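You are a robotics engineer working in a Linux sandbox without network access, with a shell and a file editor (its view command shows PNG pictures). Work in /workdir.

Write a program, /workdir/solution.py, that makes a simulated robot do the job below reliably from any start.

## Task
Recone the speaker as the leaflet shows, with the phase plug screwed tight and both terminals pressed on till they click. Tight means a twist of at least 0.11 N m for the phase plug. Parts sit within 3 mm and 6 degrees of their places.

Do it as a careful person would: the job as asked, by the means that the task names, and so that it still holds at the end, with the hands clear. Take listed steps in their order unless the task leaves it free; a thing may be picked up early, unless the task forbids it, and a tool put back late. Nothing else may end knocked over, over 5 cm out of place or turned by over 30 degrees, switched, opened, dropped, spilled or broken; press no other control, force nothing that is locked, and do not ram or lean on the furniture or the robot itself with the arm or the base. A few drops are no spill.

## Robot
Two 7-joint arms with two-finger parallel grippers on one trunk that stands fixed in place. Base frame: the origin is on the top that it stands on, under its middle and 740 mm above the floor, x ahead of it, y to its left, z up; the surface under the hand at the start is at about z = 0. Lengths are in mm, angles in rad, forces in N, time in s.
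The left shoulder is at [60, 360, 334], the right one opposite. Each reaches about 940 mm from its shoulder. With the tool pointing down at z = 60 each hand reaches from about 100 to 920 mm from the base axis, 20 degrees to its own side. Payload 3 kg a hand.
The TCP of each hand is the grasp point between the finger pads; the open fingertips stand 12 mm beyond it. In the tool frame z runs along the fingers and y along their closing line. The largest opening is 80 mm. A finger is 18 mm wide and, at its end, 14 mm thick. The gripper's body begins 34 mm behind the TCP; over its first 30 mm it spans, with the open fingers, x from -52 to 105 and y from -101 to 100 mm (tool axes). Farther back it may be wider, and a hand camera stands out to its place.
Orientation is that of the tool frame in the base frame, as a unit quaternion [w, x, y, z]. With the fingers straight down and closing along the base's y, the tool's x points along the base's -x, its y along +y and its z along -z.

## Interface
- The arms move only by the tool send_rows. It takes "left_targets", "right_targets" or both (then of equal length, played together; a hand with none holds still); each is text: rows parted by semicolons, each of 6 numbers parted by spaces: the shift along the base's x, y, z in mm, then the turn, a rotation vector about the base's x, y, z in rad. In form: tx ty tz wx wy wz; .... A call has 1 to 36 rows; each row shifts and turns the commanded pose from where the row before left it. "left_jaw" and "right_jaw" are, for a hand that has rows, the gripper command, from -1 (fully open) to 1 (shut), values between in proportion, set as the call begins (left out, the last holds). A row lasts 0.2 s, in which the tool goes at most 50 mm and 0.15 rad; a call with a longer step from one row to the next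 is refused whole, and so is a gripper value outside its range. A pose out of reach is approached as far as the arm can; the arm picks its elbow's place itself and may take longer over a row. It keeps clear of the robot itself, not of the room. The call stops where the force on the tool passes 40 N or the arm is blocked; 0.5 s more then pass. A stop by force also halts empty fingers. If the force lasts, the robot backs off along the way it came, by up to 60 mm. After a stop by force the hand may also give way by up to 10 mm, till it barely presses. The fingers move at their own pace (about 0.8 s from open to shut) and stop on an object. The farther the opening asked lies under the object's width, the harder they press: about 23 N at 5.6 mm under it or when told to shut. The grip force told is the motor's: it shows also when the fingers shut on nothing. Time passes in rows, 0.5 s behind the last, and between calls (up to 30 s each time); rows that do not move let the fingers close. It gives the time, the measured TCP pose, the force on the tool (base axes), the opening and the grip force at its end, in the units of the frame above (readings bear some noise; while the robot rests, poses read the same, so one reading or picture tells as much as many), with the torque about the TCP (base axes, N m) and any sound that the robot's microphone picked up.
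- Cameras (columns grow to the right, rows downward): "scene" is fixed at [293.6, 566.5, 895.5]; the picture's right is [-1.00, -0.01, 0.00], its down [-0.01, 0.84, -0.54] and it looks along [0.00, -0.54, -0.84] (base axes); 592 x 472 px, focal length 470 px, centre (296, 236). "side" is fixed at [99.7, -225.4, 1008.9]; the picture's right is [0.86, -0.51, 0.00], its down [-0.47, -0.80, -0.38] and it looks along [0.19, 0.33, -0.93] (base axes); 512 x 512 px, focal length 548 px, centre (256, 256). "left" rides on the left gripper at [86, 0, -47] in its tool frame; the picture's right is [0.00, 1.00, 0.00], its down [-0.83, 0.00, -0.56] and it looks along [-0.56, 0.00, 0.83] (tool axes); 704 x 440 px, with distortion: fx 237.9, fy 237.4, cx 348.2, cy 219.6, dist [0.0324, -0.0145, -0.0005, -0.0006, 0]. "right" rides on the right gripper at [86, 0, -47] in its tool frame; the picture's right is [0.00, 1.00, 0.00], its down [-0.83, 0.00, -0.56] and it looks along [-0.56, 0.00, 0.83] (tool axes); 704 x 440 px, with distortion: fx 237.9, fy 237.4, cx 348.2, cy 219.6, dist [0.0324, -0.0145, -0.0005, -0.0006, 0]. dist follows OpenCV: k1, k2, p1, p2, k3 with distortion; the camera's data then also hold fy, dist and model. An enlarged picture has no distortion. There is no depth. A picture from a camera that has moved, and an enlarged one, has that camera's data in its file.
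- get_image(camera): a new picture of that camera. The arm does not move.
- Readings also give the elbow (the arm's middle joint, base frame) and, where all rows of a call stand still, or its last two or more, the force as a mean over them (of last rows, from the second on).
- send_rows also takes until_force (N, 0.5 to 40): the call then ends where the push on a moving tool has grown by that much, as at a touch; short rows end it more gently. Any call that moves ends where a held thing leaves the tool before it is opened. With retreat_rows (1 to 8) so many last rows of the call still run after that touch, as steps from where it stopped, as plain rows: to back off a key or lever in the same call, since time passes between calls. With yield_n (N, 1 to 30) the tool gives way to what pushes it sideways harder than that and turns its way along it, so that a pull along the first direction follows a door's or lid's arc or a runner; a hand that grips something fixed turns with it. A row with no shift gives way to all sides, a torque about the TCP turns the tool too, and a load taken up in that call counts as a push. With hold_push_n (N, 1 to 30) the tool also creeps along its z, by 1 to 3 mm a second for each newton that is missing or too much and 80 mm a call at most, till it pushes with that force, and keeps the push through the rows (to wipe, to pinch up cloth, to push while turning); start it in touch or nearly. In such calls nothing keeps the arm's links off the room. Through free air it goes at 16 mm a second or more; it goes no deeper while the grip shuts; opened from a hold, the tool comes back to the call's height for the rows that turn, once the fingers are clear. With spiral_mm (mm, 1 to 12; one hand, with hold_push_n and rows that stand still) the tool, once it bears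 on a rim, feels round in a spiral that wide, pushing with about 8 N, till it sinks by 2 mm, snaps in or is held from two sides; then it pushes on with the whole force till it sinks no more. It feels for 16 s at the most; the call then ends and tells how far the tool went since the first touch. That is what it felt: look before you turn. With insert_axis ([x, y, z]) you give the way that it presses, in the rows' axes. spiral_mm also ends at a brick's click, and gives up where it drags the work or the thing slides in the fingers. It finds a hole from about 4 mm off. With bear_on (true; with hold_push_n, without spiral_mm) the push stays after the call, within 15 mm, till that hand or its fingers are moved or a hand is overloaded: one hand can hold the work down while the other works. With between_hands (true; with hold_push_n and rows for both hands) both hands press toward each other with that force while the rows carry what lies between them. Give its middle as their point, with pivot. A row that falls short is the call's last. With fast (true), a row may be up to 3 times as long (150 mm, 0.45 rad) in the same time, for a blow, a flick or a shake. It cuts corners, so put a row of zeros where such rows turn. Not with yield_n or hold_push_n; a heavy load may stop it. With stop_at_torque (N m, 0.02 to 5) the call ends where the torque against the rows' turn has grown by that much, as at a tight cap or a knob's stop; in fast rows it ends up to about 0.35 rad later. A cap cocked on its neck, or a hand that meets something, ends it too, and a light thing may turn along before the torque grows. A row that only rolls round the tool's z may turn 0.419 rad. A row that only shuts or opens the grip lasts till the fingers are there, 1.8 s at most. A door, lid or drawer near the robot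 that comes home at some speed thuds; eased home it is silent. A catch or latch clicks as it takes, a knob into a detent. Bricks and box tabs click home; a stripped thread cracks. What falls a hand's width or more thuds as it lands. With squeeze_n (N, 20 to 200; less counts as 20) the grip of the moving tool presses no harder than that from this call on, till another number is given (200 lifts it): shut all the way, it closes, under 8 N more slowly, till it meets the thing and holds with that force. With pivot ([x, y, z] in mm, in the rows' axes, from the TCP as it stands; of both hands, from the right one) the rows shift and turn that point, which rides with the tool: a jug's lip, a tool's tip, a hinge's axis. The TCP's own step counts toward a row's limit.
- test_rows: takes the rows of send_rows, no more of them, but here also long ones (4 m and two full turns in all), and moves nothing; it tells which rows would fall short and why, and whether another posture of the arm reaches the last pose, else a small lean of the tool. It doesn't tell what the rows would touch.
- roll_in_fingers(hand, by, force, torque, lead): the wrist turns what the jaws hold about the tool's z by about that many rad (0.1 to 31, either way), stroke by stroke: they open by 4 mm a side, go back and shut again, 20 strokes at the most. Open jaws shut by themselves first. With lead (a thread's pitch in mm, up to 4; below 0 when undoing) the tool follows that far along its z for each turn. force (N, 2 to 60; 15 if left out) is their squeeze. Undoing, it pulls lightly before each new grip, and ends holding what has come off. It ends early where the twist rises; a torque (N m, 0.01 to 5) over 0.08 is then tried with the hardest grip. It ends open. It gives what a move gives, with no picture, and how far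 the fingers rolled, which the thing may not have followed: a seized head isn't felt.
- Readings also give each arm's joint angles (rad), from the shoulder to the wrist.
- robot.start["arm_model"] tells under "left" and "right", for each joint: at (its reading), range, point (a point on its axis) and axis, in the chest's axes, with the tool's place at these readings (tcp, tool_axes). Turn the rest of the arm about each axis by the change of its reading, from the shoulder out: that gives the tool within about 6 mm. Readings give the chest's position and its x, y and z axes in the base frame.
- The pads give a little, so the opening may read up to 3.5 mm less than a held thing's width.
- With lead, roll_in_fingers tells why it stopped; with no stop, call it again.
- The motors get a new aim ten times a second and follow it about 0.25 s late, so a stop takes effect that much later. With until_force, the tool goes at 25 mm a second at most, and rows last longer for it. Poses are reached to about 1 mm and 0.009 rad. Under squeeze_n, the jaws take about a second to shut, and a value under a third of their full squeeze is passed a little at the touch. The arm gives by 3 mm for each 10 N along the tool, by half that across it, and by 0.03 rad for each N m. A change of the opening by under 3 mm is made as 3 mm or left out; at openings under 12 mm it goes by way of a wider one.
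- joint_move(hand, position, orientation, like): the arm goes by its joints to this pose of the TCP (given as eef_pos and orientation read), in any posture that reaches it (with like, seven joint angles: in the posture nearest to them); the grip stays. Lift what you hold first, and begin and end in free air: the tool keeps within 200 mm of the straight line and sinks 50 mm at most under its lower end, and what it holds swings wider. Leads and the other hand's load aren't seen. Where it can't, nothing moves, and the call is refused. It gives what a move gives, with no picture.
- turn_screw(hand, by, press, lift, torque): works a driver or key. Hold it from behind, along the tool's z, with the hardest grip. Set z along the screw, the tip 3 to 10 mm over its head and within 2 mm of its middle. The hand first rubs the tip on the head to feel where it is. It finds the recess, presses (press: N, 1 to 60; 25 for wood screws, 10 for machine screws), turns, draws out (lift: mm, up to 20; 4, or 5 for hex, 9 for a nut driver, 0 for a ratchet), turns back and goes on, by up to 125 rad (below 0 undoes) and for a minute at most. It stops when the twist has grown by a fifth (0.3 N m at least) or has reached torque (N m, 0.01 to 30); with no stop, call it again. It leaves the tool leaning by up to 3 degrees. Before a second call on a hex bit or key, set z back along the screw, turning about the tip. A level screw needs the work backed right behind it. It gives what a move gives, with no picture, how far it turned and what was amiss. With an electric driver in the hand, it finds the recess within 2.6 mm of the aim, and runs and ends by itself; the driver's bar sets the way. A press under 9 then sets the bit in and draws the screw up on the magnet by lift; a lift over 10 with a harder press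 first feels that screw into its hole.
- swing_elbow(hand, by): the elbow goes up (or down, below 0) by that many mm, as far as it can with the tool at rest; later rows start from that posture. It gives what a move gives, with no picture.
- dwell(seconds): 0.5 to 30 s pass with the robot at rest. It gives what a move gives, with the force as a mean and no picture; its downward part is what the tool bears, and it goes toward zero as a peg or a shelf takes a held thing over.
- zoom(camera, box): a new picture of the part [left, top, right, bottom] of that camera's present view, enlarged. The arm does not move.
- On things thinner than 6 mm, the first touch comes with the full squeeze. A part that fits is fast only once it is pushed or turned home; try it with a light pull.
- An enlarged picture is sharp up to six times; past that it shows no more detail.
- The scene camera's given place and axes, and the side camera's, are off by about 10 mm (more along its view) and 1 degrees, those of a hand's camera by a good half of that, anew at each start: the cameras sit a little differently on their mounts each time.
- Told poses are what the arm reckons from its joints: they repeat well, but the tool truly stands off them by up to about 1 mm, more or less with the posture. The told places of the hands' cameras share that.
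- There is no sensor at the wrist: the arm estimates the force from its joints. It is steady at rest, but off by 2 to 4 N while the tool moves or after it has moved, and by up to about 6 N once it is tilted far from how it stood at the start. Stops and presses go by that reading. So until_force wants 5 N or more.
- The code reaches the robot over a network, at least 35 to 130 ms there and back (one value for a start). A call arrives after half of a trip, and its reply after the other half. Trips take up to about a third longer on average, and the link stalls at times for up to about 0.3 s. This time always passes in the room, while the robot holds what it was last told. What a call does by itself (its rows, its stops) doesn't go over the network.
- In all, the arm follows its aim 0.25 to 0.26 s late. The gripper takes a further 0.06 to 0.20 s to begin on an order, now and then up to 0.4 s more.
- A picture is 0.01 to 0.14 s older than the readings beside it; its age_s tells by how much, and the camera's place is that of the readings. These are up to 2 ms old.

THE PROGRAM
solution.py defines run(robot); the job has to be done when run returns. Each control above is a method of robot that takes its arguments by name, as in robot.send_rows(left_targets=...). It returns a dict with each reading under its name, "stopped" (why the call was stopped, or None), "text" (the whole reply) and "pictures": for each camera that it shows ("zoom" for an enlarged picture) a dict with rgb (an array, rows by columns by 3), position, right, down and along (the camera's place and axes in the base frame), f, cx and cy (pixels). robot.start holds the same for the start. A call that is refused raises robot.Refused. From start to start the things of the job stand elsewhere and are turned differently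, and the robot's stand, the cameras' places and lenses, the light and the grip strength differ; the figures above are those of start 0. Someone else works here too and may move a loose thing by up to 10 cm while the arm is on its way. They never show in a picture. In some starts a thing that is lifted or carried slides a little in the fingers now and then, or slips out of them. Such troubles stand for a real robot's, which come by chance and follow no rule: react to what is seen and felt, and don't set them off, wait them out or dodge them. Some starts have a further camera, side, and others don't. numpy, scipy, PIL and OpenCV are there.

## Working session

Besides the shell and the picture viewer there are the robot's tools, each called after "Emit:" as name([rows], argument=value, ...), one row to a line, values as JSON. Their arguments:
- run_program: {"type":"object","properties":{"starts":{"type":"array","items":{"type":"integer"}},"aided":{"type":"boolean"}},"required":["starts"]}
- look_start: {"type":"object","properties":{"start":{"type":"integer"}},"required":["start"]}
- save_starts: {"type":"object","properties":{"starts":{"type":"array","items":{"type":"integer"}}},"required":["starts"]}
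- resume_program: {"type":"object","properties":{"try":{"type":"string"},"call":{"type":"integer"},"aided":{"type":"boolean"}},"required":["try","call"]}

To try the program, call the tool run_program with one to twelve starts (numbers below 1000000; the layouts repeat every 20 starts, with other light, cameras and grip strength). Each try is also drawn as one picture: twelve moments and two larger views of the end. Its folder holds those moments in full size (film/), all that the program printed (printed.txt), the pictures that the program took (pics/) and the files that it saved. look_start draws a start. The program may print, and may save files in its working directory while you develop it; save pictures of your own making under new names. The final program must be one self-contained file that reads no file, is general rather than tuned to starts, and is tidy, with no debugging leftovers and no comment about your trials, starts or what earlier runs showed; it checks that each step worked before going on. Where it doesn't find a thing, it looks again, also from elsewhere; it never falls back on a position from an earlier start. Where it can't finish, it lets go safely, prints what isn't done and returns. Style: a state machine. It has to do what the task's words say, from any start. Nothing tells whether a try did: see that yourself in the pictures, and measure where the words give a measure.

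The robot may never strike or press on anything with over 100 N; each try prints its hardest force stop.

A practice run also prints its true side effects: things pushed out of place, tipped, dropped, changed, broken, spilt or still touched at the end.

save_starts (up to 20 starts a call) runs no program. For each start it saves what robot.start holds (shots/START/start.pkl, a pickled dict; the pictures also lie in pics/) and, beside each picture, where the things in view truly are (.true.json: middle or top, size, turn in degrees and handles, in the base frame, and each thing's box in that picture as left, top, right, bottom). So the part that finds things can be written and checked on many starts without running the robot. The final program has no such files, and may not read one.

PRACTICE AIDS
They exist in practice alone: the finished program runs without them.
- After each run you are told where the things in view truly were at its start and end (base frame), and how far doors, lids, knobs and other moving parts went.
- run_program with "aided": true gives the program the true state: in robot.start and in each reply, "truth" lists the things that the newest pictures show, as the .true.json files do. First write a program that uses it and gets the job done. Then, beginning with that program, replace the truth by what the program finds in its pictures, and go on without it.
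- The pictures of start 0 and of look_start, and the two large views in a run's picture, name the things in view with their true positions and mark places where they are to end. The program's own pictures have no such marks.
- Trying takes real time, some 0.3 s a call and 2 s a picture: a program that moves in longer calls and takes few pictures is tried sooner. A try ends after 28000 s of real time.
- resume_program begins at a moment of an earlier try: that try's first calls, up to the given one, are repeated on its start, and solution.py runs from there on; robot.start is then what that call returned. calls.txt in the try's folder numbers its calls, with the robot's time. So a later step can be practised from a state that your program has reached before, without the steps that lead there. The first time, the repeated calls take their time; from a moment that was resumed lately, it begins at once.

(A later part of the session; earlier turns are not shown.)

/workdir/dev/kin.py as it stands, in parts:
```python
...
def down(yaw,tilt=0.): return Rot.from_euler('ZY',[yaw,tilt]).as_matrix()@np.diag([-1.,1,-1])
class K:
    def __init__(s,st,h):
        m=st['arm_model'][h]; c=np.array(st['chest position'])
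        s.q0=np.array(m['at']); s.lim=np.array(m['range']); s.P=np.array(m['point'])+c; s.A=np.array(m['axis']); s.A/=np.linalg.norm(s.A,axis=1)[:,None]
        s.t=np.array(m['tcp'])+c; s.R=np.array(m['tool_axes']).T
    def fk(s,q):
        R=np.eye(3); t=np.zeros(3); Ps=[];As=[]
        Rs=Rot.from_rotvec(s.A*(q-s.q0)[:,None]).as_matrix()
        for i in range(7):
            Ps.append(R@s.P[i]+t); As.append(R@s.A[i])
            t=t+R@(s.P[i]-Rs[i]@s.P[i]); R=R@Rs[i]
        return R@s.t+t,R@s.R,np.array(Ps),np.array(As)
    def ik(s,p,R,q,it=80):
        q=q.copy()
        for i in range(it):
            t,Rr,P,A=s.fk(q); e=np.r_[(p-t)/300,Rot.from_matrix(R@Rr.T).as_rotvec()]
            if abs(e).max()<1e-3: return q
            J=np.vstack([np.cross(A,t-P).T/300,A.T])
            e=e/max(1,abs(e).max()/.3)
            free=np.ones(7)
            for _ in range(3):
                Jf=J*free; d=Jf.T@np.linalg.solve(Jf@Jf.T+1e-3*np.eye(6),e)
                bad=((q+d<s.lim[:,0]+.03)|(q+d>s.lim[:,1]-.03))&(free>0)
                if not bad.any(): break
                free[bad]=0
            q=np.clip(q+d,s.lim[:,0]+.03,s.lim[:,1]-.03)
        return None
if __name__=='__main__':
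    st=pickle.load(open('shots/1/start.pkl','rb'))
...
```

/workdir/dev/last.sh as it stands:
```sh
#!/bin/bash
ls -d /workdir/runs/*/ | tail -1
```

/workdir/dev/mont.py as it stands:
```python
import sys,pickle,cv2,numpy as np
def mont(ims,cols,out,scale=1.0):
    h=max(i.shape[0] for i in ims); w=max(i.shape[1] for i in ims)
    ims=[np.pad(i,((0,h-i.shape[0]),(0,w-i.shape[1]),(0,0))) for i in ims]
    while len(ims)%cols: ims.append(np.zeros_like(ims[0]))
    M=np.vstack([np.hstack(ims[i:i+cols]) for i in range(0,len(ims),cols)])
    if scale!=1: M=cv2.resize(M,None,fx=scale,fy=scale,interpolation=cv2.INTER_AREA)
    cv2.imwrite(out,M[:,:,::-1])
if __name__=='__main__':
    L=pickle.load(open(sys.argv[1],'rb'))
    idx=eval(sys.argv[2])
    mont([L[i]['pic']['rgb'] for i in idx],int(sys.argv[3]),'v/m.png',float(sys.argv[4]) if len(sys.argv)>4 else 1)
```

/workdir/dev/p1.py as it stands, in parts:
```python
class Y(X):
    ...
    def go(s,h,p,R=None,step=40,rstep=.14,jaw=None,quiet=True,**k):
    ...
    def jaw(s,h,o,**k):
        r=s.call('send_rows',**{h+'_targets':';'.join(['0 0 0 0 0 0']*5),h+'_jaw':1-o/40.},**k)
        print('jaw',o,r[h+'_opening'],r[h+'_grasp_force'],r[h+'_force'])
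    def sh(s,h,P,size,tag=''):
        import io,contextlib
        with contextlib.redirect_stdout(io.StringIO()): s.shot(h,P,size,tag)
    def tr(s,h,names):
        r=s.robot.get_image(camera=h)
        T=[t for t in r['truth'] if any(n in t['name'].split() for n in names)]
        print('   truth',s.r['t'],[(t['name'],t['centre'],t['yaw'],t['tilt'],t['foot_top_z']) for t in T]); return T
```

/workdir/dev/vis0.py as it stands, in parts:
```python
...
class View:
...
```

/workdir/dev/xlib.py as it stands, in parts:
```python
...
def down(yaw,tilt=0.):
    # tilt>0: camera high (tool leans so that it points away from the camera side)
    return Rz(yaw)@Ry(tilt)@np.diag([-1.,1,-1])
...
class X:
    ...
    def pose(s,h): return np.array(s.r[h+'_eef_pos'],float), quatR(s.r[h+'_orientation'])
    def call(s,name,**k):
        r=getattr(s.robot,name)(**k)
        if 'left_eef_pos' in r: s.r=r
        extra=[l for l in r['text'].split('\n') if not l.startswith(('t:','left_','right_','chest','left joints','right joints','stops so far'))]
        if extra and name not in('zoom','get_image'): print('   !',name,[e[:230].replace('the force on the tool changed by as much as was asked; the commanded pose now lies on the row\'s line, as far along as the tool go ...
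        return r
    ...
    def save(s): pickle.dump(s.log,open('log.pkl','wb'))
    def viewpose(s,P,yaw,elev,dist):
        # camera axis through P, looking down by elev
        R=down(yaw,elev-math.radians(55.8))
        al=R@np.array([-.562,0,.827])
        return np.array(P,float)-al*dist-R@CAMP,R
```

```bash
cd /workdir && cut -c1-200 runs/011_start6/printed.txt | head -20; python3 dev/mont.py runs/011_start6/log.pkl "range(4,20)" 4 0.6; sed -n 80,107p runs/011_start6/calls.txt | tr '\n' ' '
```

```text
   truth 8.2 [('voice coil', [260.0, 228.0, 30.0], -90.0, 0, [5.0, 55.0])]
jaw 0 32.0 38.2 [0.3, -0.7, 1.0]
   ! send_rows ['stopped in row 19 (right hand): touch']
go r [356.7  65.   50. ] at [357.2  65.2  58.7] F [-0.5, -1.2, 1.3] op 31.8 37.4 t 21.1
jaw 42 41.8 0.1 [-0.7, -1.0, 1.1]
   truth 24.2 [('voice coil', [357.0, 65.0, 37.0], -88.0, 0, [12.0, 62.0])]
   truth 27.1 [('yellow spider', [405.0, -110.0, 11.0], -88.0, 0, [5.0, 17.0])]
jaw 0 39.8 38.2 [-0.6, 0.5, 0.8]
   ! send_rows ['stopped in row 11 (right hand): touch']
go r [356.7  65.   45. ] at [356.8  64.   78. ] F [-0.4, 0.0, 1.1] op 39.8 37.4 t 38.6
jaw 52 51.8 0.0 [-0.3, 0.0, 1.0]
   truth 41.6 [('yellow spider', [356.0, 64.0, 50.0], -90.0, 0, [44.0, 56.0])]
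   truth 44.8 [('paper cone', [367.0, 328.0, 20.0], -90.0, 0, [5.0, 34.0])]
jaw 0 47.8 37.9 [0.0, 0.4, 0.6]
go r [356.7  65.  125. ] at [355.1  65.  124.3] F [0.8, -0.8, 1.0] op 47.8 37.7 t 53.8
   ! send_rows ['stopped in row 14 (right hand): touch']
go r [356.7  65.   60. ] at [356.8  65.4  88.6] F [0.2, 0.7, 2.1] op 47.6 37.4 t 57.3
jaw 60 59.6 0.1 [0.1, 0.8, 1.5]
   truth 60.2 [('paper cone', [357.0, 65.0, 71.0], -91.0, 0, [56.0, 86.0])]
   ! send_rows ['stopped in row 3 (right hand): touch']
80 93.0 s zoom 81 95.2 s send_rows 82 96.2 s send_rows 83 96.2 s zoom 84 99.2 s send_rows 85 102.4 s send_rows 86 103.6 s send_rows 87 103.7 s get_image 88 104.4 s send_rows 89 105.2 s send_rows 90 107.4 s send_rows 91 108.3 s send_rows 92 108.4 s zoom 93 110.5 s send_rows 94 111.2 s send_rows 95 111.3 s zoom 96 115.9 s send_rows 97 115.9 s zoom 98 116.0 s get_image 99 118.0 s roll_in_fingers 100 118.1 s get_image 101 118.1 s zoom 102 120.2 s roll_in_fingers 103 120.2 s get_image 104 120.3 s zoom 105 122.4 s roll_in_fingers 106 122.4 s get_image 107 122.5 s zoom 
```

View /workdir/v/m.png

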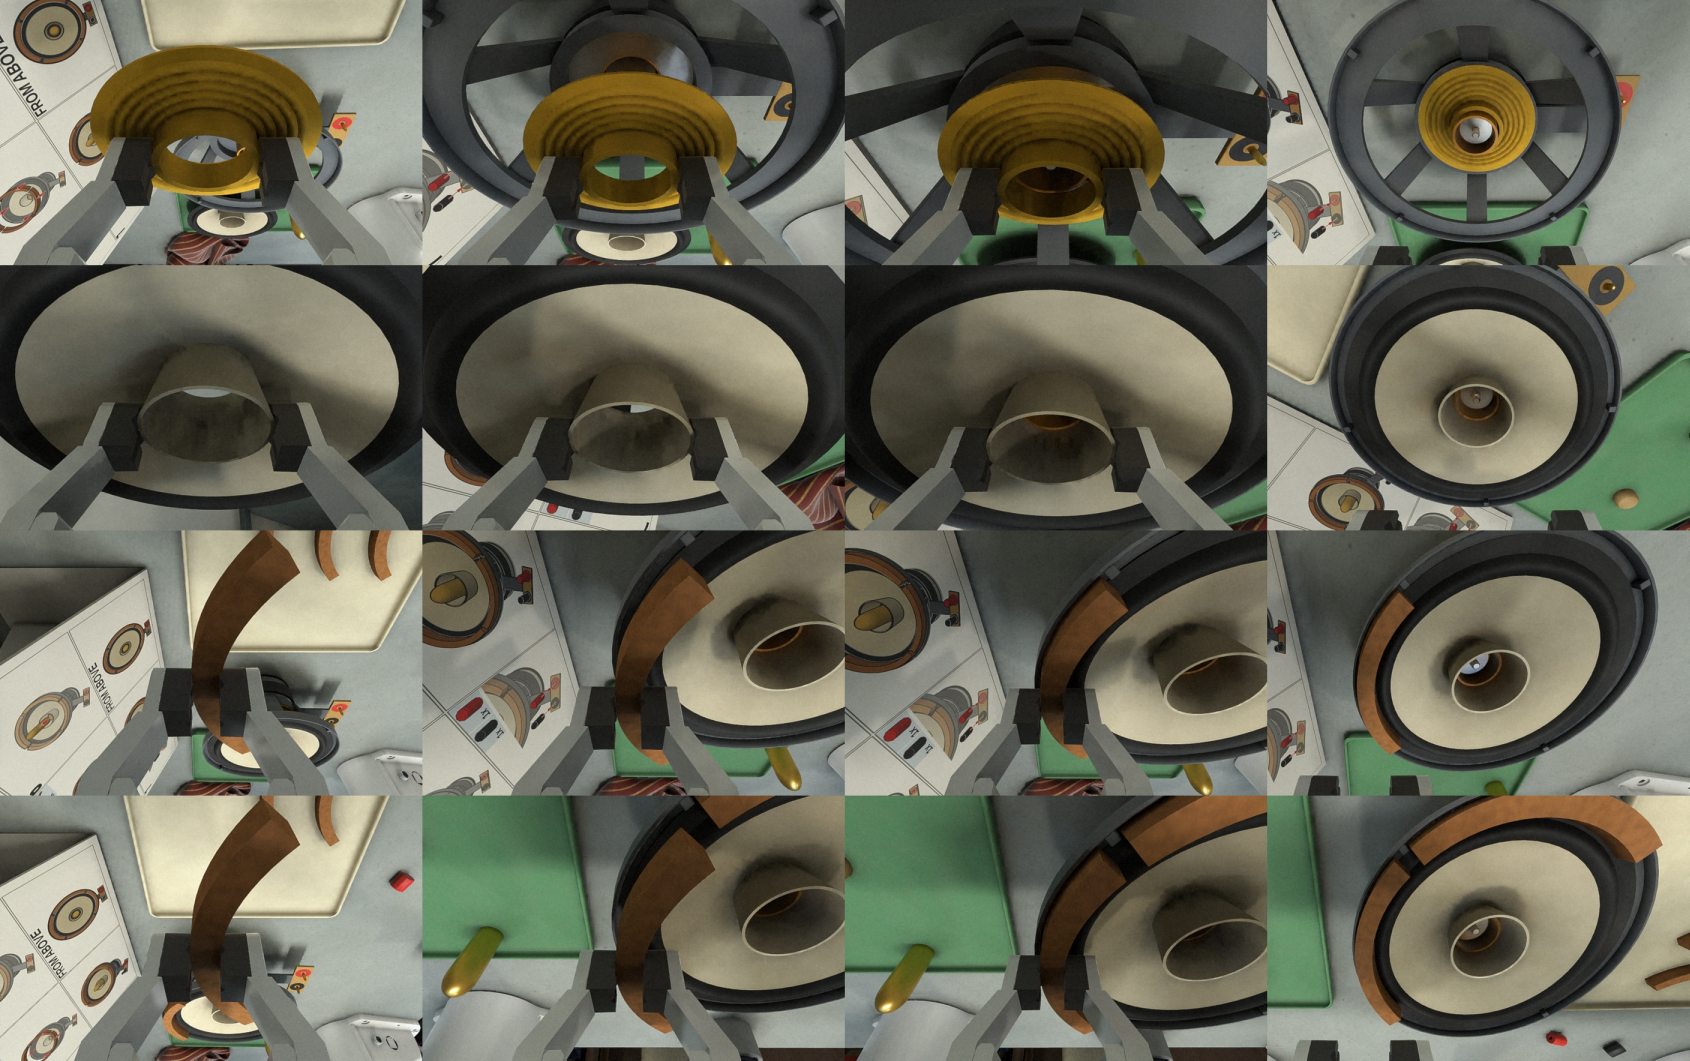

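```bash
cd /workdir && cat > dev/e6.py <<'EOF'
def run(robot):
    x=Y(robot); D=math.radians; h='right'
    B=np.array([357.2,65,0]); Z=np.array([0,0,1.])
    def xy(p,z): return np.array([p[0],p[1],z])
    P=[253,298]
    x.go(h,xy(P,180),down(D(150)),jaw=50); x.go(h,xy(P,85)); x.go(h,xy(P,55),step=10,until_force=8)
    x.jaw(h,0); x.go(h,xy(P,180)); x.sh(h,x.pose(h)[0]-Z*15,110)
    x.go(h,xy(B,180),down(D(90))); x.go(h,xy(B,135)); x.sh(h,xy(B,90),110)
    x.go(h,xy(B,90),step=3,until_force=6,quiet=False); x.sh(h,xy(B,90),110)
    x.tr(h,['plug'])
    for i in range(4):
        r=x.call('roll_in_fingers',hand=h,by=6.28 if i==0 else 25,force=20,torque=.15,lead=1.5); print(x.pose(h)[0], r['t'],r[h+'_opening'],r[h+'_wrist_torque'])
        x.tr(h,['plug','basket']); x.sh(h,xy(B,90),130)
        if 'twist' in r['text']: break
    x.go(h,xy(B,200)); x.sh(h,xy(B,80),200)
    for P in ([157,-116,8],[134,-210,8]):
        x.go(h,*x.viewpose(P,D(90),D(85),190)); x.sh(h,P,60)
    x.save()
EOF
cat dev/xlib.py dev/p1.py dev/e6.py > solution.py
```

```text
(no output)
```

Emit:
resume_program(try="011_start6", call=84, aided=true)

```text
start 6: the program ran to its end; ended at 225 s after 24 calls; force stops 0; side effects: none; picture: runs/012_start6/film.png
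truly, at the start (base frame, mm): voice coil middle [260.0, 228.0, 30.0], turned -90.0 degrees; yellow spider middle [405.0, -110.0, 11.0], turned -88.0 degrees; paper cone middle [367.0, 328.0, 20.0], turned -90.0 degrees; cork gasket middle [437.0, -225.0, 11.0], turned -88.0 degrees; cork gasket middle [383.0, -227.0, 11.0], turned -88.0 degrees; cork gasket middle [329.0, -229.0, 11.0], turned -88.0 degrees; cork gasket middle [275.0, -231.0, 11.0], turned -88.0 degrees; phase plug middle [253.0, 298.0, 36.0], turned -90.0 degrees; red terminal middle [157.0, -116.0, 8.0], turned -16.0 degrees; black terminal middle [134.0, -210.0, 8.0], turned -123.0 degrees; recone leaflet middle [602.0, 43.0, 133.0], turned -88.0 degrees; green parts tray middle [345.0, 310.0, 9.0], turned -90.0 degrees; cream parts tray middle [347.0, -174.0, 7.0], turned -88.0 degrees; red grille cloth middle [436.0, 557.0, 21.0], its own corners [[453.0, 646.0, 1.0], [517.0, 549.0, 1.0], [337.0, 503.0, 1.0], [368.0, 551.0, 37.0]], 23% lying open; speaker basket middle [340.0, 65.0, 43.0], turned -90.0 degrees
truly, at the end (base frame, mm): voice coil middle [357.0, 65.0, 37.0], turned -89.0 degrees; yellow spider middle [356.0, 64.0, 50.0], turned -90.0 degrees; paper cone middle [357.0, 65.0, 71.0], turned -91.0 degrees; cork gasket middle [429.0, 65.0, 88.0], turned -89.0 degrees; cork gasket middle [355.0, 138.0, 89.0], turned 1.0 degrees; cork gasket middle [329.0, -229.0, 11.0], turned -88.0 degrees; cork gasket middle [275.0, -231.0, 11.0], turned -88.0 degrees; phase plug middle [357.0, 65.0, 82.0], turned -142.0 degrees; red terminal middle [157.0, -116.0, 8.0], turned -16.0 degrees; black terminal middle [134.0, -210.0, 8.0], turned -123.0 degrees; cream parts tray middle [347.0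, -174.0, 7.0], turned -88.0 degrees; red grille cloth middle [436.0, 557.0, 21.0], its own corners [[453.0, 646.0, 1.0], [517.0, 549.0, 1.0], [337.0, 503.0, 1.0], [368.0, 551.0, 37.0]], 23% lying open; speaker basket middle [341.0, 65.0, 43.0], turned -90.0 degrees; green parts tray middle [345.0, 310.0, 9.0], turned -90.0 degrees
jaw 0 25.0 37.9 [0.5, 0.3, 1.6]
   ! send_rows ['stopped in row 12 (right hand): touch']
go r [357.2  65.   90. ] at [356.8  65.8 103.8] F [0.2, -1.1, 1.1] op 25.0 38.3 t 115.0
   truth 115.0 [('phase plug', [357.0, 65.0, 86.0], -150.0, 0, [54.0, 117.0])]
   ! roll_in_fingers ['fingers rolled: 6.283', 'strokes: 4']
[356.9  65.8 102.9] 143.5 39.2 [0.02, 0.12, -0.11]
   truth 143.5 [('phase plug', [357.0, 65.0, 85.0], -150.0, 0, [53.0, 116.0]), ('speaker basket', [340.0, 65.0, 43.0], -90.0, 0, [0.0, 86.0])]
   ! roll_in_fingers ['fingers rolled: 17.837', 'strokes: 8', 'stopped: the twist at the wrist rose to the torque asked for']
[357.3  65.   98.3] 218.3 39.4 [-0.02, 0.01, -0.09]
   truth 218.3 [('phase plug', [357.0, 65.0, 82.0], -142.0, 0, [50.0, 113.0]), ('speaker basket', [341.0, 65.0, 43.0], -90.0, 0, [0.0, 86.0])]
go r [357.2  65.  200. ] at [357.6  63.9 195.2] F [-0.4, -0.5, 0.0] op 39.4 0.0 t 219.8
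```

```bash
cd /workdir && python3 dev/mont.py runs/012_start6/log.pkl "range(8)" 4 0.6; cat runs/012_start6/calls.txt | tail -26| tr '\n' ' '; python3 -c "
import pickle,sys
sys.path.insert(0,'dev')
from vis0 import *
L=pickle.load(open('runs/012_start6/log.pkl','rb'))
for l in L[-2:]: print(View(l['pic']).A0)
"
```

```text
83 96.2 s zoom 84 99.2 s send_rows 85 102.2 s send_rows 86 103.7 s send_rows 87 105.4 s send_rows 88 107.4 s send_rows 89 108.8 s send_rows 90 108.8 s zoom 91 111.0 s send_rows 92 111.9 s send_rows 93 112.0 s zoom 94 115.0 s send_rows 95 115.0 s zoom 96 115.1 s get_image 97 143.5 s roll_in_fingers 98 143.5 s get_image 99 143.6 s zoom 100 218.3 s roll_in_fingers 101 218.3 s get_image 102 218.4 s zoom 103 219.8 s send_rows 104 219.8 s zoom 105 223.4 s send_rows 106 223.4 s zoom 107 224.6 s send_rows 108 224.6 s zoom [[-1.   -0.    0.  ]
 [-0.    1.    0.09]
 [-0.    0.09 -1.  ]]
[[-1.    0.    0.  ]
 [ 0.    1.    0.09]
 [-0.    0.09 -1.  ]]
```

View /workdir/v/m.png

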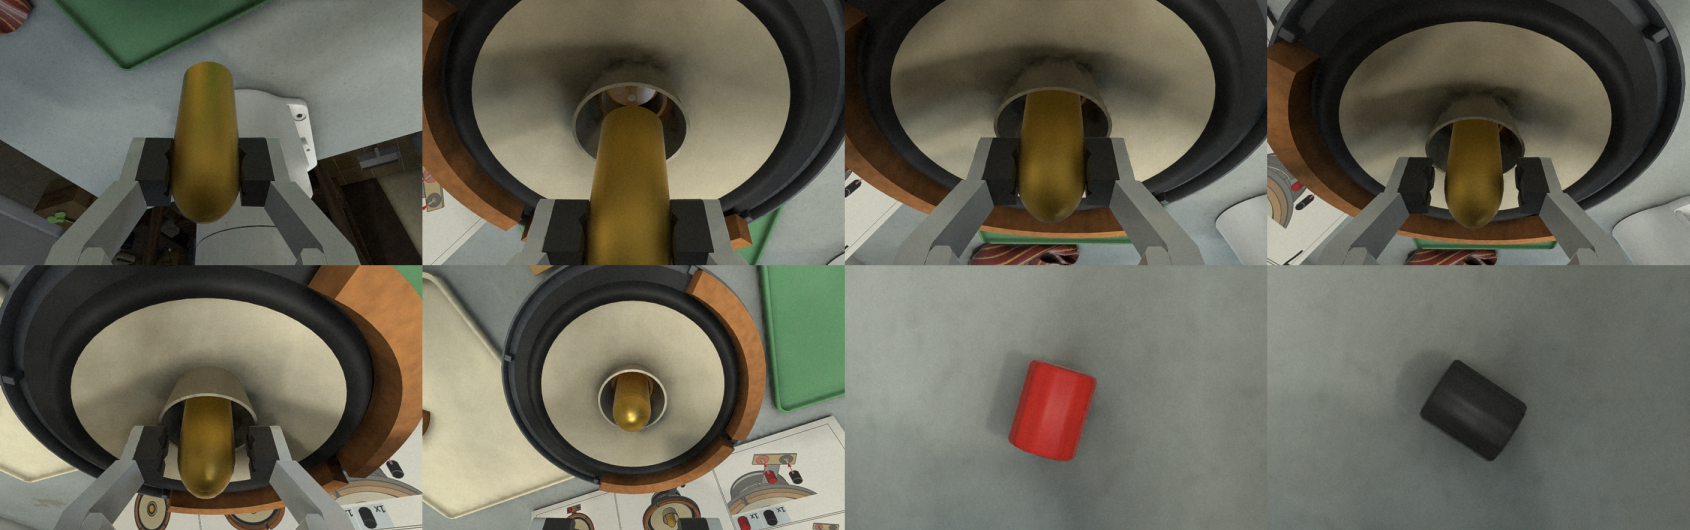

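```bash
cd /workdir && cat > dev/e7.py <<'EOF'
def run(robot):
    x=Y(robot); D=math.radians; h='right'
    B=np.array([357.2,65,0]); Z=np.array([0,0,1.])
    def xy(p,z): return np.array([p[0],p[1],z])
    def test(h,p,R):
        p0,R0=x.cmd[h]
        r=robot.test_rows(**{h+'_targets':' '.join('%.4f'%v for v in np.r_[np.array(p)-p0,Rot.from_matrix(R@R0.T).as_rotvec()])}); return r['text'][:200]
    x.go(h,[330,-150,200],down(D(74)))
    P=[157,-116]
    x.go(h,xy(P,150),down(D(74)),jaw=36); x.go(h,xy(P,40)); x.sh(h,xy(P,8),60)
    x.go(h,xy(P,14),step=10,until_force=8); x.sh(h,xy(P,8),60); x.jaw(h,0); x.go(h,xy(P,150)); x.sh(h,xy(P,144),60)
    print(x.r['right_joint angles'])
    x.go(h,[380,-120,150],down(D(45))); print(x.r['right_joint angles'])
    x.save()
EOF
cat dev/xlib.py dev/p1.py dev/e7.py > solution.py
```

```text
(no output)
```

Emit:
resume_program(try="012_start6", call=108, aided=true)

```text
start 6: the program ran to its end; ended at 238 s after 10 calls; force stops 0; side effects: rc red is still touched; picture: runs/013_start6/film.png
truly, at the start (base frame, mm): voice coil middle [260.0, 228.0, 30.0], turned -90.0 degrees; yellow spider middle [405.0, -110.0, 11.0], turned -88.0 degrees; paper cone middle [367.0, 328.0, 20.0], turned -90.0 degrees; cork gasket middle [437.0, -225.0, 11.0], turned -88.0 degrees; cork gasket middle [383.0, -227.0, 11.0], turned -88.0 degrees; cork gasket middle [329.0, -229.0, 11.0], turned -88.0 degrees; cork gasket middle [275.0, -231.0, 11.0], turned -88.0 degrees; phase plug middle [253.0, 298.0, 36.0], turned -90.0 degrees; red terminal middle [157.0, -116.0, 8.0], turned -16.0 degrees; black terminal middle [134.0, -210.0, 8.0], turned -123.0 degrees; recone leaflet middle [602.0, 43.0, 133.0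], turned -88.0 degrees; green parts tray middle [345.0, 310.0, 9.0], turned -90.0 degrees; cream parts tray middle [347.0, -174.0, 7.0], turned -88.0 degrees; red grille cloth middle [436.0, 557.0, 21.0], its own corners [[453.0, 646.0, 1.0], [517.0, 549.0, 1.0], [337.0, 503.0, 1.0], [368.0, 551.0, 37.0]], 23% lying open; speaker basket middle [340.0, 65.0, 43.0], turned -90.0 degrees
truly, at the end (base frame, mm): yellow spider middle [356.0, 64.0, 50.0], turned -90.0 degrees; paper cone middle [357.0, 65.0, 71.0], turned -91.0 degrees; cork gasket middle [429.0, 65.0, 88.0], turned -89.0 degrees; cork gasket middle [355.0, 138.0, 89.0], turned 1.0 degrees; cork gasket middle [329.0, -229.0, 11.0], turned -88.0 degrees; cork gasket middle [275.0, -231.0, 11.0], turned -88.0 degrees; phase plug middle [357.0, 65.0, 82.0], turned -142.0 degrees; red terminal middle [319.0, -119.0, 144.0], turned -37.0 degrees; black terminal middle [134.0, -210.0, 8.0], turned -123.0 degrees; cream parts tray middle [347.0, -174.0, 7.0], turned -88.0 degrees; speaker basket middle [341.0, 65.0, 43.0], turned -90.0 degrees; recone leaflet middle [602.0, 43.0, 133.0], turned -88.0 degrees; red grille cloth middle [436.0, 557.0, 21.0], its own corners [[453.0, 646.0, 1.0], [517.0, 549.0, 1.0], [337.0, 503.0, 1.0], [368.0, 551.0, 37.0]], 23% lying open; green parts tray middle [345.0, 310.0, 9.0], turned -90.0 degrees
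   ! send_rows ['the right forearm leant on something, up to 18 N', 'stopped in row 6 (right hand): the arm was blocked (forearm on something outside); the commanded pose is now the measured one']
go r [ 330. -150.  200.] at [ 327.2 -150.6  198.3] F [-0.7, 0.9, 0.8] op 39.4 0.0 t 226.7
   ! send_rows ['the right forearm leant on something, up to 5 N']
jaw 0 15.0 38.1 [0.5, -0.9, 1.5]
[0.244, -1.314, 1.386, 3.033, 1.361, 1.335, -0.937]
   ! send_rows ["right hand out of reach, approached as far as the arm can: row 5 (row 5: the arm would meet the robot's body; short by 25.0 mm and 0.052 rad)"]
go r [ 380. -120.  150.] at [ 318.5 -119.5  149. ] F [-1.9, -0.6, 0.1] op 15.0 38.1 t 237.8
[-0.538, -1.162, 1.48, 2.752, 1.328, 1.229, -1.054]
```

```bash
cd /workdir && python3 dev/mont.py $(dev/last.sh)log.pkl "range(3)" 3 0.7; tail -2 $(dev/last.sh)calls.txt
```

```text
117 236.2 s zoom
118 237.8 s send_rows
```

View /workdir/v/m.png

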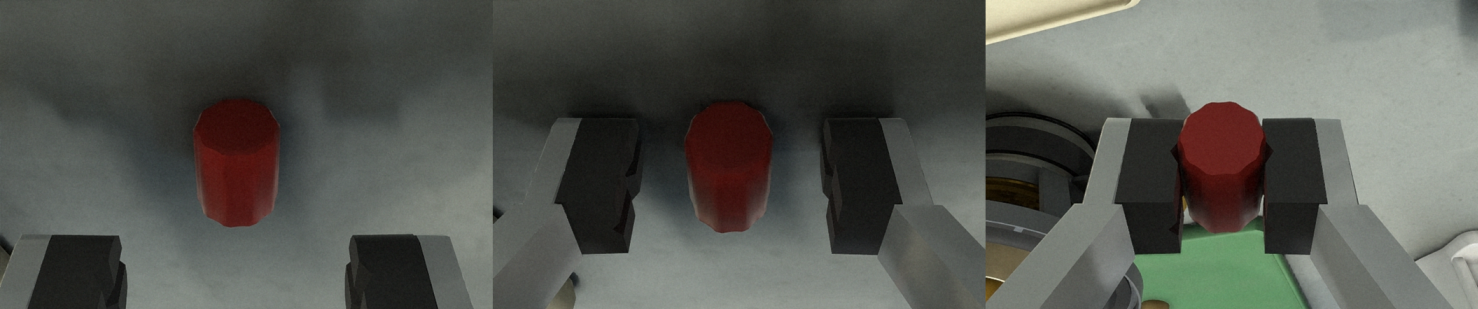

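```bash
cd /workdir && cat > dev/e7.py <<'EOF'
def run(robot):
    x=Y(robot); D=math.radians; h='right'
    B=np.array([357.2,65,0]); Z=np.array([0,0,1.])
    def xy(p,z): return np.array([p[0],p[1],z])
    def J(h): print(h,x.r[h+'_joint angles'],x.r[h+'_elbow'])
    J(h); x.go(h,[450,-100,250],down(0)); x.go(h,[500,-380,300],down(0)); J(h)
    h='left'
    x.go(h,[450,300,250],down(0)); x.go(h,[330,0,220],down(D(-60)))
    P=[157,-116]
    x.go(h,xy(P,180),down(D(-106)),jaw=36); x.go(h,xy(P,40)); x.sh(h,xy(P,8),60); J(h)
    x.go(h,xy(P,14),step=10,until_force=8); x.jaw(h,0); x.go(h,xy(P,150)); x.sh(h,xy(P,144),60)
    Q=[400,-190]
    x.go(h,xy(Q,150),down(D(-30))); x.go(h,xy(Q,30)); x.go(h,xy(Q,15),step=3,until_force=5,quiet=False); x.jaw(h,26); x.go(h,xy(Q,200)); T=x.tr(h,['terminal'])
    x.go(h,[450,200,250],down(0)); x.go(h,[400,500,330],down(0))
    h='right'; Q=[t for t in T if 'red' in t['name']][0]['centre']
    R=down(D(-30),D(48)); a=np.array([math.cos(D(-30)),math.sin(D(-30)),0])
    G=xy(Q,5+15.5)+a*5
    x.go(h,G+Z*150,R,jaw=30); J(h); x.go(h,G+Z*25); x.sh(h,Q,60); x.go(h,G,step=5,until_force=6,quiet=False); x.sh(h,Q,60); x.jaw(h,0); x.go(h,G+Z*100); x.sh(h,G+Z*95,60)
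    R=down(D(-30),D(-30)); x.go(h,G+Z*100,R); J(h); x.go(h,xy(Q,35)); x.go(h,xy(Q,12),step=3,until_force=5,quiet=False); x.sh(h,Q,60); x.tr(h,['red']); x.jaw(h,28); x.go(h,xy(Q,120)); T=x.tr(h,['terminal'])
    Q=[t for t in T if 'red' in t['name']][0]['centre']
    x.go(h,xy(Q,120),down(0),jaw=34); x.go(h,xy(Q,50)); x.sh(h,Q,60); x.go(h,xy(Q,24),step=5,until_force=6,quiet=False); x.jaw(h,0); x.go(h,xy(Q,150)); x.sh(h,xy(Q,140),60)
    A=B+[-111,-20,0]
    x.go(h,xy(A,150)); x.go(h,xy(A,75)); x.sh(h,xy(A,45),70); J(h); x.tr(h,['red'])
    x.go(h,xy(A,50),step=2,until_force=5,quiet=False); x.sh(h,xy(A,45),70); x.tr(h,['red'])
    for i in range(8):
        r=x.go(h,x.cmd[h][0]-Z*1.5,quiet=False)
        if r[h+'_force'][2]>28: break
    x.sh(h,xy(A,45),70); x.tr(h,['red','basket'])
    x.save()
EOF
cat dev/xlib.py dev/p1.py dev/e7.py > solution.py
```

```text
(no output)
```

Emit:
resume_program(try="012_start6", call=104, aided=true)

```text
start 6: the program crashed; ended at 265 s after 32 calls; force stops 0; side effects: rc red is still touched; picture: runs/014_start6/film.png
truly, at the start (base frame, mm): voice coil middle [260.0, 228.0, 30.0], turned -90.0 degrees; yellow spider middle [405.0, -110.0, 11.0], turned -88.0 degrees; paper cone middle [367.0, 328.0, 20.0], turned -90.0 degrees; cork gasket middle [437.0, -225.0, 11.0], turned -88.0 degrees; cork gasket middle [383.0, -227.0, 11.0], turned -88.0 degrees; cork gasket middle [329.0, -229.0, 11.0], turned -88.0 degrees; cork gasket middle [275.0, -231.0, 11.0], turned -88.0 degrees; phase plug middle [253.0, 298.0, 36.0], turned -90.0 degrees; red terminal middle [157.0, -116.0, 8.0], turned -16.0 degrees; black terminal middle [134.0, -210.0, 8.0], turned -123.0 degrees; recone leaflet middle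 [602.0, 43.0, 133.0], turned -88.0 degrees; green parts tray middle [345.0, 310.0, 9.0], turned -90.0 degrees; cream parts tray middle [347.0, -174.0, 7.0], turned -88.0 degrees; red grille cloth middle [436.0, 557.0, 21.0], its own corners [[453.0, 646.0, 1.0], [517.0, 549.0, 1.0], [337.0, 503.0, 1.0], [368.0, 551.0, 37.0]], 23% lying open; speaker basket middle [340.0, 65.0, 43.0], turned -90.0 degrees
truly, at the end (base frame, mm): paper cone middle [357.0, 65.0, 71.0], turned -91.0 degrees; cork gasket middle [429.0, 65.0, 88.0], turned -89.0 degrees; cork gasket middle [355.0, 138.0, 89.0], turned 1.0 degrees; cork gasket middle [329.0, -229.0, 11.0], turned -88.0 degrees; cork gasket middle [275.0, -231.0, 11.0], turned -88.0 degrees; phase plug middle [357.0, 65.0, 82.0], turned -142.0 degrees; red terminal middle [408.0, -194.0, 16.0], turned 63.0 degrees; black terminal middle [134.0, -210.0, 8.0], turned -123.0 degrees; cream parts tray middle [347.0, -174.0, 7.0], turned -88.0 degrees; speaker basket middle [341.0, 65.0, 43.0], turned -90.0 degrees; recone leaflet middle [602.0, 43.0, 133.0], turned -88.0 degrees; red grille cloth middle [436.0, 557.0, 21.0], its own corners [[453.0, 646.0, 1.0], [517.0, 549.0, 1.0], [337.0, 503.0, 1.0], [368.0, 551.0, 37.0]], 23% lying open; green parts tray middle [345.0, 310.0, 9.0], turned -90.0 degrees
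]
jaw 26 26.0 0.0 [-2.8, -1.5, 0.8]
   ! send_rows ['left hand out of reach, approached as far as the arm can: row 2 (row 2: the arm would meet the other arm; short by 21.0 mm and 0.0 rad)', 'hardest press of base, trunk or arm so far: 57 N']
go l [ 400. -190.  200.] at [ 399.8 -190.4   70.2] F [-1.1, -0.3, -1.7] op 26.0 0.0 t 245.2
   truth 245.2 [('red terminal', [401.0, -191.0, 13.0], 38.0, 90, [5.0, 20.0]), ('black terminal', [134.0, -210.0, 8.0], -123.0, 90, [0.0, 15.0])]
   ! send_rows ['hardest press of base, trunk or arm so far: 57 N']
   ! send_rows ['hardest press of base, trunk or arm so far: 57 N']
   ! send_rows ['hardest press of base, trunk or arm so far: 57 N']
right [0.944, 0.223, -0.749, 2.344, 0.644, 1.426, 0.305] [181.1, -288.0, 628.9]
   ! send_rows ['hardest press of base, trunk or arm so far: 57 N']
   ! send_rows ['hardest press of base, trunk or arm so far: 57 N', 'stopped in row 5 (right hand): touch']
go r [ 405.33 -193.5    20.5 ] at [ 405.1 -193.5   21.2] F [-1.0, -0.8, 3.2] op 30.4 0.0 t 256.0
   ! send_rows ['hardest press of base, trunk or arm so far: 57 N']
jaw 0 15.0 38.1 [-0.8, -0.8, 2.5]
   ! send_rows ['hardest press of base, trunk or arm so far: 57 N']
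   ! send_rows ['hardest press of base, trunk or arm so far: 57 N']
right [2.278, 0.747, -1.278, 2.81, 1.087, 0.213, 0.527] [-31.2, -132.0, 550.0]
   ! send_rows ['hardest press of base, trunk or arm so far: 57 N']
   ! send_rows ['hardest press of base, trunk or arm so far: 57 N', 'stopped in row 6 (right hand): touch']
go r [ 401. -191.   12.] at [ 401.1 -190.8   23.6] F [0.3, 1.2, 3.2] op 15.0 37.5 t 265.2
Traceback (most recent call last):
  File "solution.py", line 104, in run
    R=down(D(-30),D(-30)); x.go(h,G+Z*100,R); J(h); x.go(h,xy(Q,35)); x.go(h,xy(Q,12),step=3,until_force=5,quiet=False); x.sh(h,Q,60); x.tr(h,['red']); x.jaw(h,28); x.go(h,xy(Q,120)); T=x.tr(h,['terminal'])
                                                                                                                                       ~~~~^^^^^^^^^^^
  File "solution.py", line 85, in tr
    print('   truth',s.r['t'],[(t['name'],t['centre'],t['yaw'],t['tilt'],t['foot_top_z']) for t in T]); return T
                                                      ~^^^^^^^
KeyError: 'yaw'
```

```bash
cd /workdir && python3 dev/mont.py $(dev/last.sh)log.pkl "range(11)" 4 0.6; head -24 $(dev/last.sh)printed.txt | cut -c1-220
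```

```text
right [1.386, 0.124, -0.426, 2.314, 0.066, 0.723, 1.309] [114.1, -254.9, 637.9]
   ! send_rows ['the right forearm leant on something, up to 72 N', 'hardest press of base, trunk or arm so far: 57 N', 'stopped in row 6 (right hand): the arm was blocked (forearm on something outside); the commanded po
go r [ 500. -380.  300.] at [ 475.3 -242.8  272.6] F [0.0, 0.1, 0.1] op 39.4 0.0 t 224.0
right [0.932, -0.337, -0.649, 2.524, -0.255, 0.909, 0.466] [75.1, -423.8, 654.0]
   ! send_rows ['hardest press of base, trunk or arm so far: 57 N']
   ! send_rows ['hardest press of base, trunk or arm so far: 57 N']
   ! send_rows ['hardest press of base, trunk or arm so far: 57 N']
   ! send_rows ['hardest press of base, trunk or arm so far: 57 N']
left [0.934, 0.459, 0.36, 2.398, -0.487, 0.346, -0.127] [160.9, 175.0, 582.9]
   ! send_rows ['hardest press of base, trunk or arm so far: 57 N']
   ! send_rows ['hardest press of base, trunk or arm so far: 57 N']
jaw 0 15.0 38.0 [-1.7, -0.8, 0.8]
   ! send_rows ['hardest press of base, trunk or arm so far: 57 N']
   ! send_rows ['left hand out of reach, approached as far as the arm can: row 8 (row 8: the arm would meet the other arm; short by 20.0 mm and 0.105 rad)', 'hardest press of base, trunk or arm so far: 57 N']
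go l [ 400. -190.  150.] at [ 333.3 -168.4  149.9] F [-0.7, 0.6, -1.6] op 15.0 38.0 t 239.5
   ! send_rows ['hardest press of base, trunk or arm so far: 57 N']
   ! send_rows ['hardest press of base, trunk or arm so far: 57 N', 'stopped in row 5 (left hand): touch']
go l [ 400. -190.   15.] at [ 400.  -190.4   19.3] F [-3.1, -1.0, 1.7] op 15.0 38.2 t 242.5
   ! send_rows ['hardest press of base, trunk or arm so far: 57 N']
jaw 26 26.0 0.0 [-2.8, -1.5, 0.8]
   ! send_rows ['left hand out of reach, approached as far as the arm can: row 2 (row 2: the arm would meet the other arm; short by 21.0 mm and 0.0 rad)', 'hardest press of base, trunk or arm so far: 57 N']
go l [ 400. -190.  200.] at [ 399.8 -190.4   70.2] F [-1.1, -0.3, -1.7] op 26.0 0.0 t 245.2
   truth 245.2 [('red terminal', [401.0, -191.0, 13.0], 38.0, 90, [5.0, 20.0]), ('black terminal', [134.0, -210.0, 8.0], -123.0, 90, [0.0, 15.0])]
   ! send_rows ['hardest press of base, trunk or arm so far: 57 N']Traceback (most recent call last):
  File "/workdir/dev/mont.py", line 10, in <module>
    L=pickle.load(open(sys.argv[1],'rb'))
                  ~~~~^^^^^^^^^^^^^^^^^^
FileNotFoundError: [Errno 2] No such file or directory: '/workdir/runs/014_start6/log.pkl'
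```

View /workdir/v/m.png

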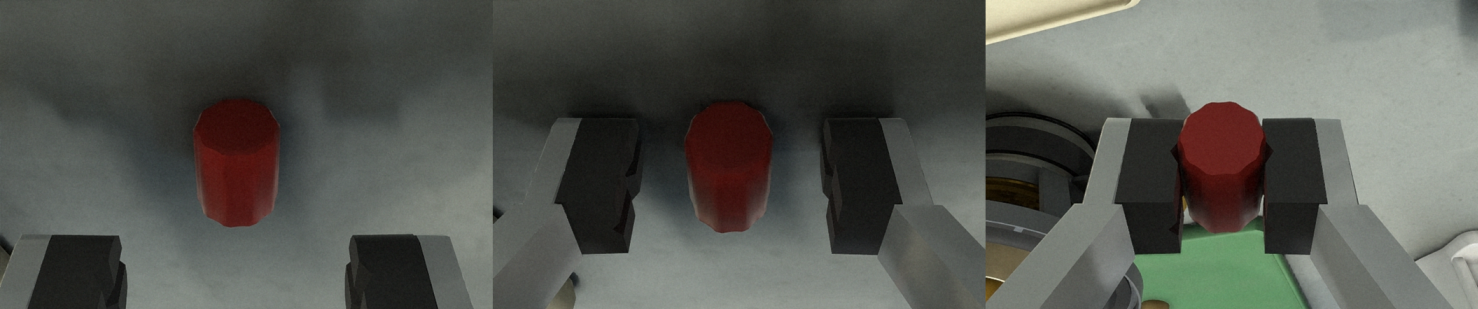

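```bash
cd /workdir && tail -4 runs/014_start6/calls.txt && python3 - <<'EOF'
s=open('dev/xlib.py').read()
s=s.replace("'stops so far'))]","'stops so far','hardest press'))]")
open('dev/xlib.py','w').write(s)
s=open('dev/p1.py').read()
s=s.replace("if any(n in t['name'].split() for n in names)]","if 'yaw' in t and any(n in t['name'].split() for n in names)]")
open('dev/p1.py','w').write(s)
k=open('dev/kin.py').read().split("if __name__")[0].split("class K:")[1]
open('dev/kinonly.py','w').write("class K:"+k)
import pickle
st=pickle.load(open('shots/6/start.pkl','rb'))
for h in ('left','right'): print({k:v for k,v in st['arm_model'][h].items()})
EOF
cat > dev/e8.py <<'EOF'
def run(robot):
    x=Y(robot); D=math.radians; h='right'
    B=np.array([357.2,65,0]); Z=np.array([0,0,1.])
    def xy(p,z): return np.array([p[0],p[1],z])
    def J(h): print(h,x.r[h+'_joint angles'],x.r[h+'_elbow'],x.r['t'])
    print(list(robot.start.keys()))
    def jm(p,R,like):
        q=Rot.from_matrix(R).as_quat()
        r=x.call('joint_move',hand=h,position=[float(v) for v in p],orientation=[float(q[3]),*map(float,q[:3])],like=like); x.cmd[h]=(np.array(p,float),R)
        print('jm',x.pose(h)[0]-p,Rot.from_matrix(x.pose(h)[1]@R.T).as_rotvec()*1000); J(h)
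    Q=[408,-194]
    x.jaw(h,28); x.go(h,[401,-191,150]); T=x.tr(h,['red']); J(h)
    Q=T[0]['centre']
    jm(xy(Q,150),down(0),[.45,0,0,2.6,0,.5,.45])
    x.go(h,xy(Q,150),jaw=34); print(x.pose(h)[0]); x.go(h,xy(Q,50)); x.sh(h,Q,60); x.go(h,xy(Q,24),step=5,until_force=6,quiet=False); x.jaw(h,0); x.go(h,xy(Q,150)); x.sh(h,xy(Q,140),60)
    A=B+[-111,-20,0]
    jm(xy(A,150),down(0),[1.14,0,0,2.4,0,.6,1.14]); x.go(h,xy(A,75)); x.sh(h,xy(A,45),70); J(h); x.tr(h,['red'])
    x.go(h,xy(A,50),step=2,until_force=5,quiet=False); x.sh(h,xy(A,45),70); x.tr(h,['red'])
    for i in range(8):
        r=x.go(h,x.cmd[h][0]-Z*1.5,quiet=False)
        if r[h+'_force'][2]>28: break
    x.sh(h,xy(A,45),70); x.tr(h,['red','basket'])
    x.save()
EOF
cat dev/xlib.py dev/p1.py dev/e8.py > solution.py
```

```text
133 263.4 s send_rows
134 265.2 s send_rows
135 265.2 s zoom
136 265.3 s get_image
{'at': [0.08343, 0.00524, -0.00087, 2.20837, 0.0, 0.92869, 0.08238], 'range': [[-2.86234, 2.86234], [-1.72788, 1.72788], [-2.86234, 2.86234], [0.10472, 3.03687], [-2.86234, 2.86234], [-0.57596, 3.12414], [-3.64774, 2.07694]], 'point': [[60.0, 360.0, 0.0], [60.0, 360.0, 0.0], [61.6, 359.9, 316.0], [143.8, 353.1, 315.6], [499.5, 323.7, 151.5], [499.5, 323.7, 151.5], [587.1, 316.4, 44.4]], 'axis': [[0.0, 0.0, -1.0], [0.0833, 0.9965, 0.0], [-0.0052, 0.0004, -1.0], [0.0824, 0.9966, 0.0], [-0.7978, 0.066, 0.5993], [0.0824, 0.9966, 0.0], [0.0005, -0.0001, 1.0]], 'slides': [False, False, False, False, False, False, False], 'tcp': [587.1, 316.4, -55.6], 'tool_axes': [[-1.0, 0.0001, 0.0005], [0.0001, 1.0, 0.0001], [-0.0005, 0.0001, -1.0]]}
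{'at': [0.13142, -0.22515, 0.09303, 2.34014, 0.02391, 1.02538, 0.20961], 'range': [[-2.86234, 2.86234], [-1.72788, 1.72788], [-2.86234, 2.86234], [0.10472, 3.03687], [-2.86234, 2.86234], [-0.57596, 3.12414], [-3.64774, 2.07694]], 'point': [[60.0, -360.0, 0.0], [60.0, -360.0, 0.0], [-10.0, -369.2, 308.1], [68.4, -351.2, 326.4], [431.0, -272.0, 197.9], [431.0, -272.0, 197.9], [517.2, -253.7, 90.9]], 'axis': [[0.0, 0.0, 1.0], [-0.131, 0.9914, 0.0], [-0.2214, -0.0293, 0.9748], [-0.2202, 0.9752, -0.0207], [0.8365, 0.1778, -0.5183], [-0.2081, 0.9781, -0.0003], [0.0006, -0.0002, -1.0]], 'slides': [False, False, False, False, False, False, False], 'tcp': [517.2, -253.8, -9.1], 'tool_axes': [[-1.0, -0.0001, -0.0006], [-0.0001, 1.0, -0.0002], [0.0006, -0.0002, -1.0]]}
```

Emit:
resume_program(try="014_start6", call=135, aided=true)

```text
start 6: the program ran to its end; ended at 293 s after 28 calls; force stops 0; side effects: rc red is still touched; picture: runs/015_start6/film.png
truly, at the start (base frame, mm): voice coil middle [260.0, 228.0, 30.0], turned -90.0 degrees; yellow spider middle [405.0, -110.0, 11.0], turned -88.0 degrees; paper cone middle [367.0, 328.0, 20.0], turned -90.0 degrees; cork gasket middle [437.0, -225.0, 11.0], turned -88.0 degrees; cork gasket middle [383.0, -227.0, 11.0], turned -88.0 degrees; cork gasket middle [329.0, -229.0, 11.0], turned -88.0 degrees; cork gasket middle [275.0, -231.0, 11.0], turned -88.0 degrees; phase plug middle [253.0, 298.0, 36.0], turned -90.0 degrees; red terminal middle [157.0, -116.0, 8.0], turned -16.0 degrees; black terminal middle [134.0, -210.0, 8.0], turned -123.0 degrees; recone leaflet middle [602.0, 43.0, 133.0], turned -88.0 degrees; green parts tray middle [345.0, 310.0, 9.0], turned -90.0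 degrees; cream parts tray middle [347.0, -174.0, 7.0], turned -88.0 degrees; red grille cloth middle [436.0, 557.0, 21.0], its own corners [[453.0, 646.0, 1.0], [517.0, 549.0, 1.0], [337.0, 503.0, 1.0], [368.0, 551.0, 37.0]], 23% lying open; speaker basket middle [340.0, 65.0, 43.0], turned -90.0 degrees
truly, at the end (base frame, mm): yellow spider middle [355.0, 63.0, 51.0], turned -91.0 degrees; paper cone middle [355.0, 64.0, 72.0], turned -92.0 degrees; cork gasket middle [427.0, 63.0, 91.0], turned -90.0 degrees; cork gasket middle [354.0, 137.0, 91.0], turned 0.0 degrees; cork gasket middle [329.0, -229.0, 11.0], turned -88.0 degrees; cork gasket middle [275.0, -231.0, 11.0], turned -88.0 degrees; phase plug middle [355.0, 64.0, 83.0], turned -143.0 degrees; red terminal middle [245.0, 46.0, 42.0], turned 64.0 degrees; black terminal middle [134.0, -210.0, 8.0], turned -123.0 degrees; speaker basket middle [340.0, 64.0, 44.0], turned -91.0 degrees; cream parts tray middle [347.0, -174.0, 7.0], turned -88.0 degrees; green parts tray middle [345.0, 310.0, 9.0], turned -90.0 degrees; red grille cloth middle [436.0, 557.0, 21.0], its own corners [[453.0, 646.0, 1.0], [517.0, 549.0, 1.0], [337.0, 503.0, 1.0], [368.0, 551.0, 37.0]], 23% lying open; recone leaflet middle [602.0, 43.0, 133.0], turned -88.0 degrees
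['stopped', 'text', 't', 'left_eef_pos', 'left_orientation', 'left_force', 'left_wrist_torque', 'left_opening', 'left_grasp_force', 'left_joint angles', 'left_elbow', 'right_eef_pos', 'right_orientation', 'right_force', 'right_wrist_torque', 'right_opening', 'right_grasp_force', 'right_joint angles', 'right_elbow', 'chest position', 'chest axes', 'stops so far', '2.86 times; it has an f, cx and cy of its own', 'truth', 'pictures', 'arm_model']
jaw 28 28.0 0.0 [0.4, 0.8, 2.4]
   truth 268.4 [('red terminal', [405.0, -193.0, 15.0], 63.0, 0, [5.0, 25.0])]
right [2.449, 0.81, -1.461, 2.841, 1.016, 0.342, 0.571] [-68.9, -146.8, 545.0] 268.4
jm [ 0.  -0.7  0.5] [0. 0. 4.]
right [0.36, -0.127, 0.096, 2.78, 0.024, 0.489, 0.428] [96.0, -338.2, 658.0] 272.6
[ 405.3 -192.6  150.3]
go r [ 405. -193.   24.] at [ 405.1 -193.    24.2] F [-0.3, -0.3, 1.9] op 34.0 0.2 t 276.5
jaw 0 14.8 38.1 [-0.2, -0.2, 2.0]
jm [-0.1  0.   0. ] [ 0. -2.  4.]
right [0.913, 0.033, 0.225, 2.581, -0.016, 0.527, 1.148] [101.1, -277.0, 647.0] 282.1
right [0.929, 0.253, 0.185, 2.569, -0.148, 0.326, 1.244] [141.9, -224.0, 620.1] 283.1
   truth 283.1 [('red terminal', [246.0, 45.0, 66.0], 63.0, 0, [56.0, 76.0])]
   ! send_rows ['stopped in row 12 (right hand): touch']
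go r [246.2  45.   50. ] at [246.   45.3  54.7] F [-0.3, -0.5, 1.2] op 14.8 38.7 t 286.2
   truth 286.2 [('red terminal', [246.0, 45.0, 45.0], 63.0, 0, [35.0, 55.0])]
go r [246.   45.3  53.2] at [246.   45.4  54.6] F [-0.2, -0.6, 3.2] op 14.8 38.4 t 287.1
go r [246.   45.3  51.7] at [246.   45.5  54.5] F [-1.0, -2.1, 6.7] op 14.8 38.4 t 287.9
go r [246.   45.3  50.2] at [245.9  45.5  54.4] F [-1.6, -3.7, 11.1] op 14.8 37.8 t 288.6
go r [245.9  45.5  52.9] at [245.9  45.6  54.4] F [-4.7, -4.3, 15.2] op 14.8 38.2 t 289.4
go r [245.9  45.5  51.4] at [245.4  45.8  53.7] F [-6.1, -5.1, 18.2] op 14.8 38.1 t 290.1
   ! send_rows ['heard: snap']
go r [245.9  45.5  49.9] at [245.3  45.9  52.9] F [-6.9, -5.1, 19.0] op 14.8 37.6 t 290.9
go r [245.9  45.5  48.4] at [245.   46.   52.2] F [-6.9, -3.2, 20.4] op 14.8 38.1 t 291.6
go r [245.9  45.5  46.9] at [244.5  46.1  51.5] F [-9.7, -3.2, 22.0] op 14.8 38.4 t 292.4
   truth 292.4 [('red terminal', [245.0, 46.0, 42.0], 64.0, 1, [32.0, 52.0]), ('speaker basket', [340.0, 64.0, 44.0], -91.0, 2, [-2.0, 90.0])]
```

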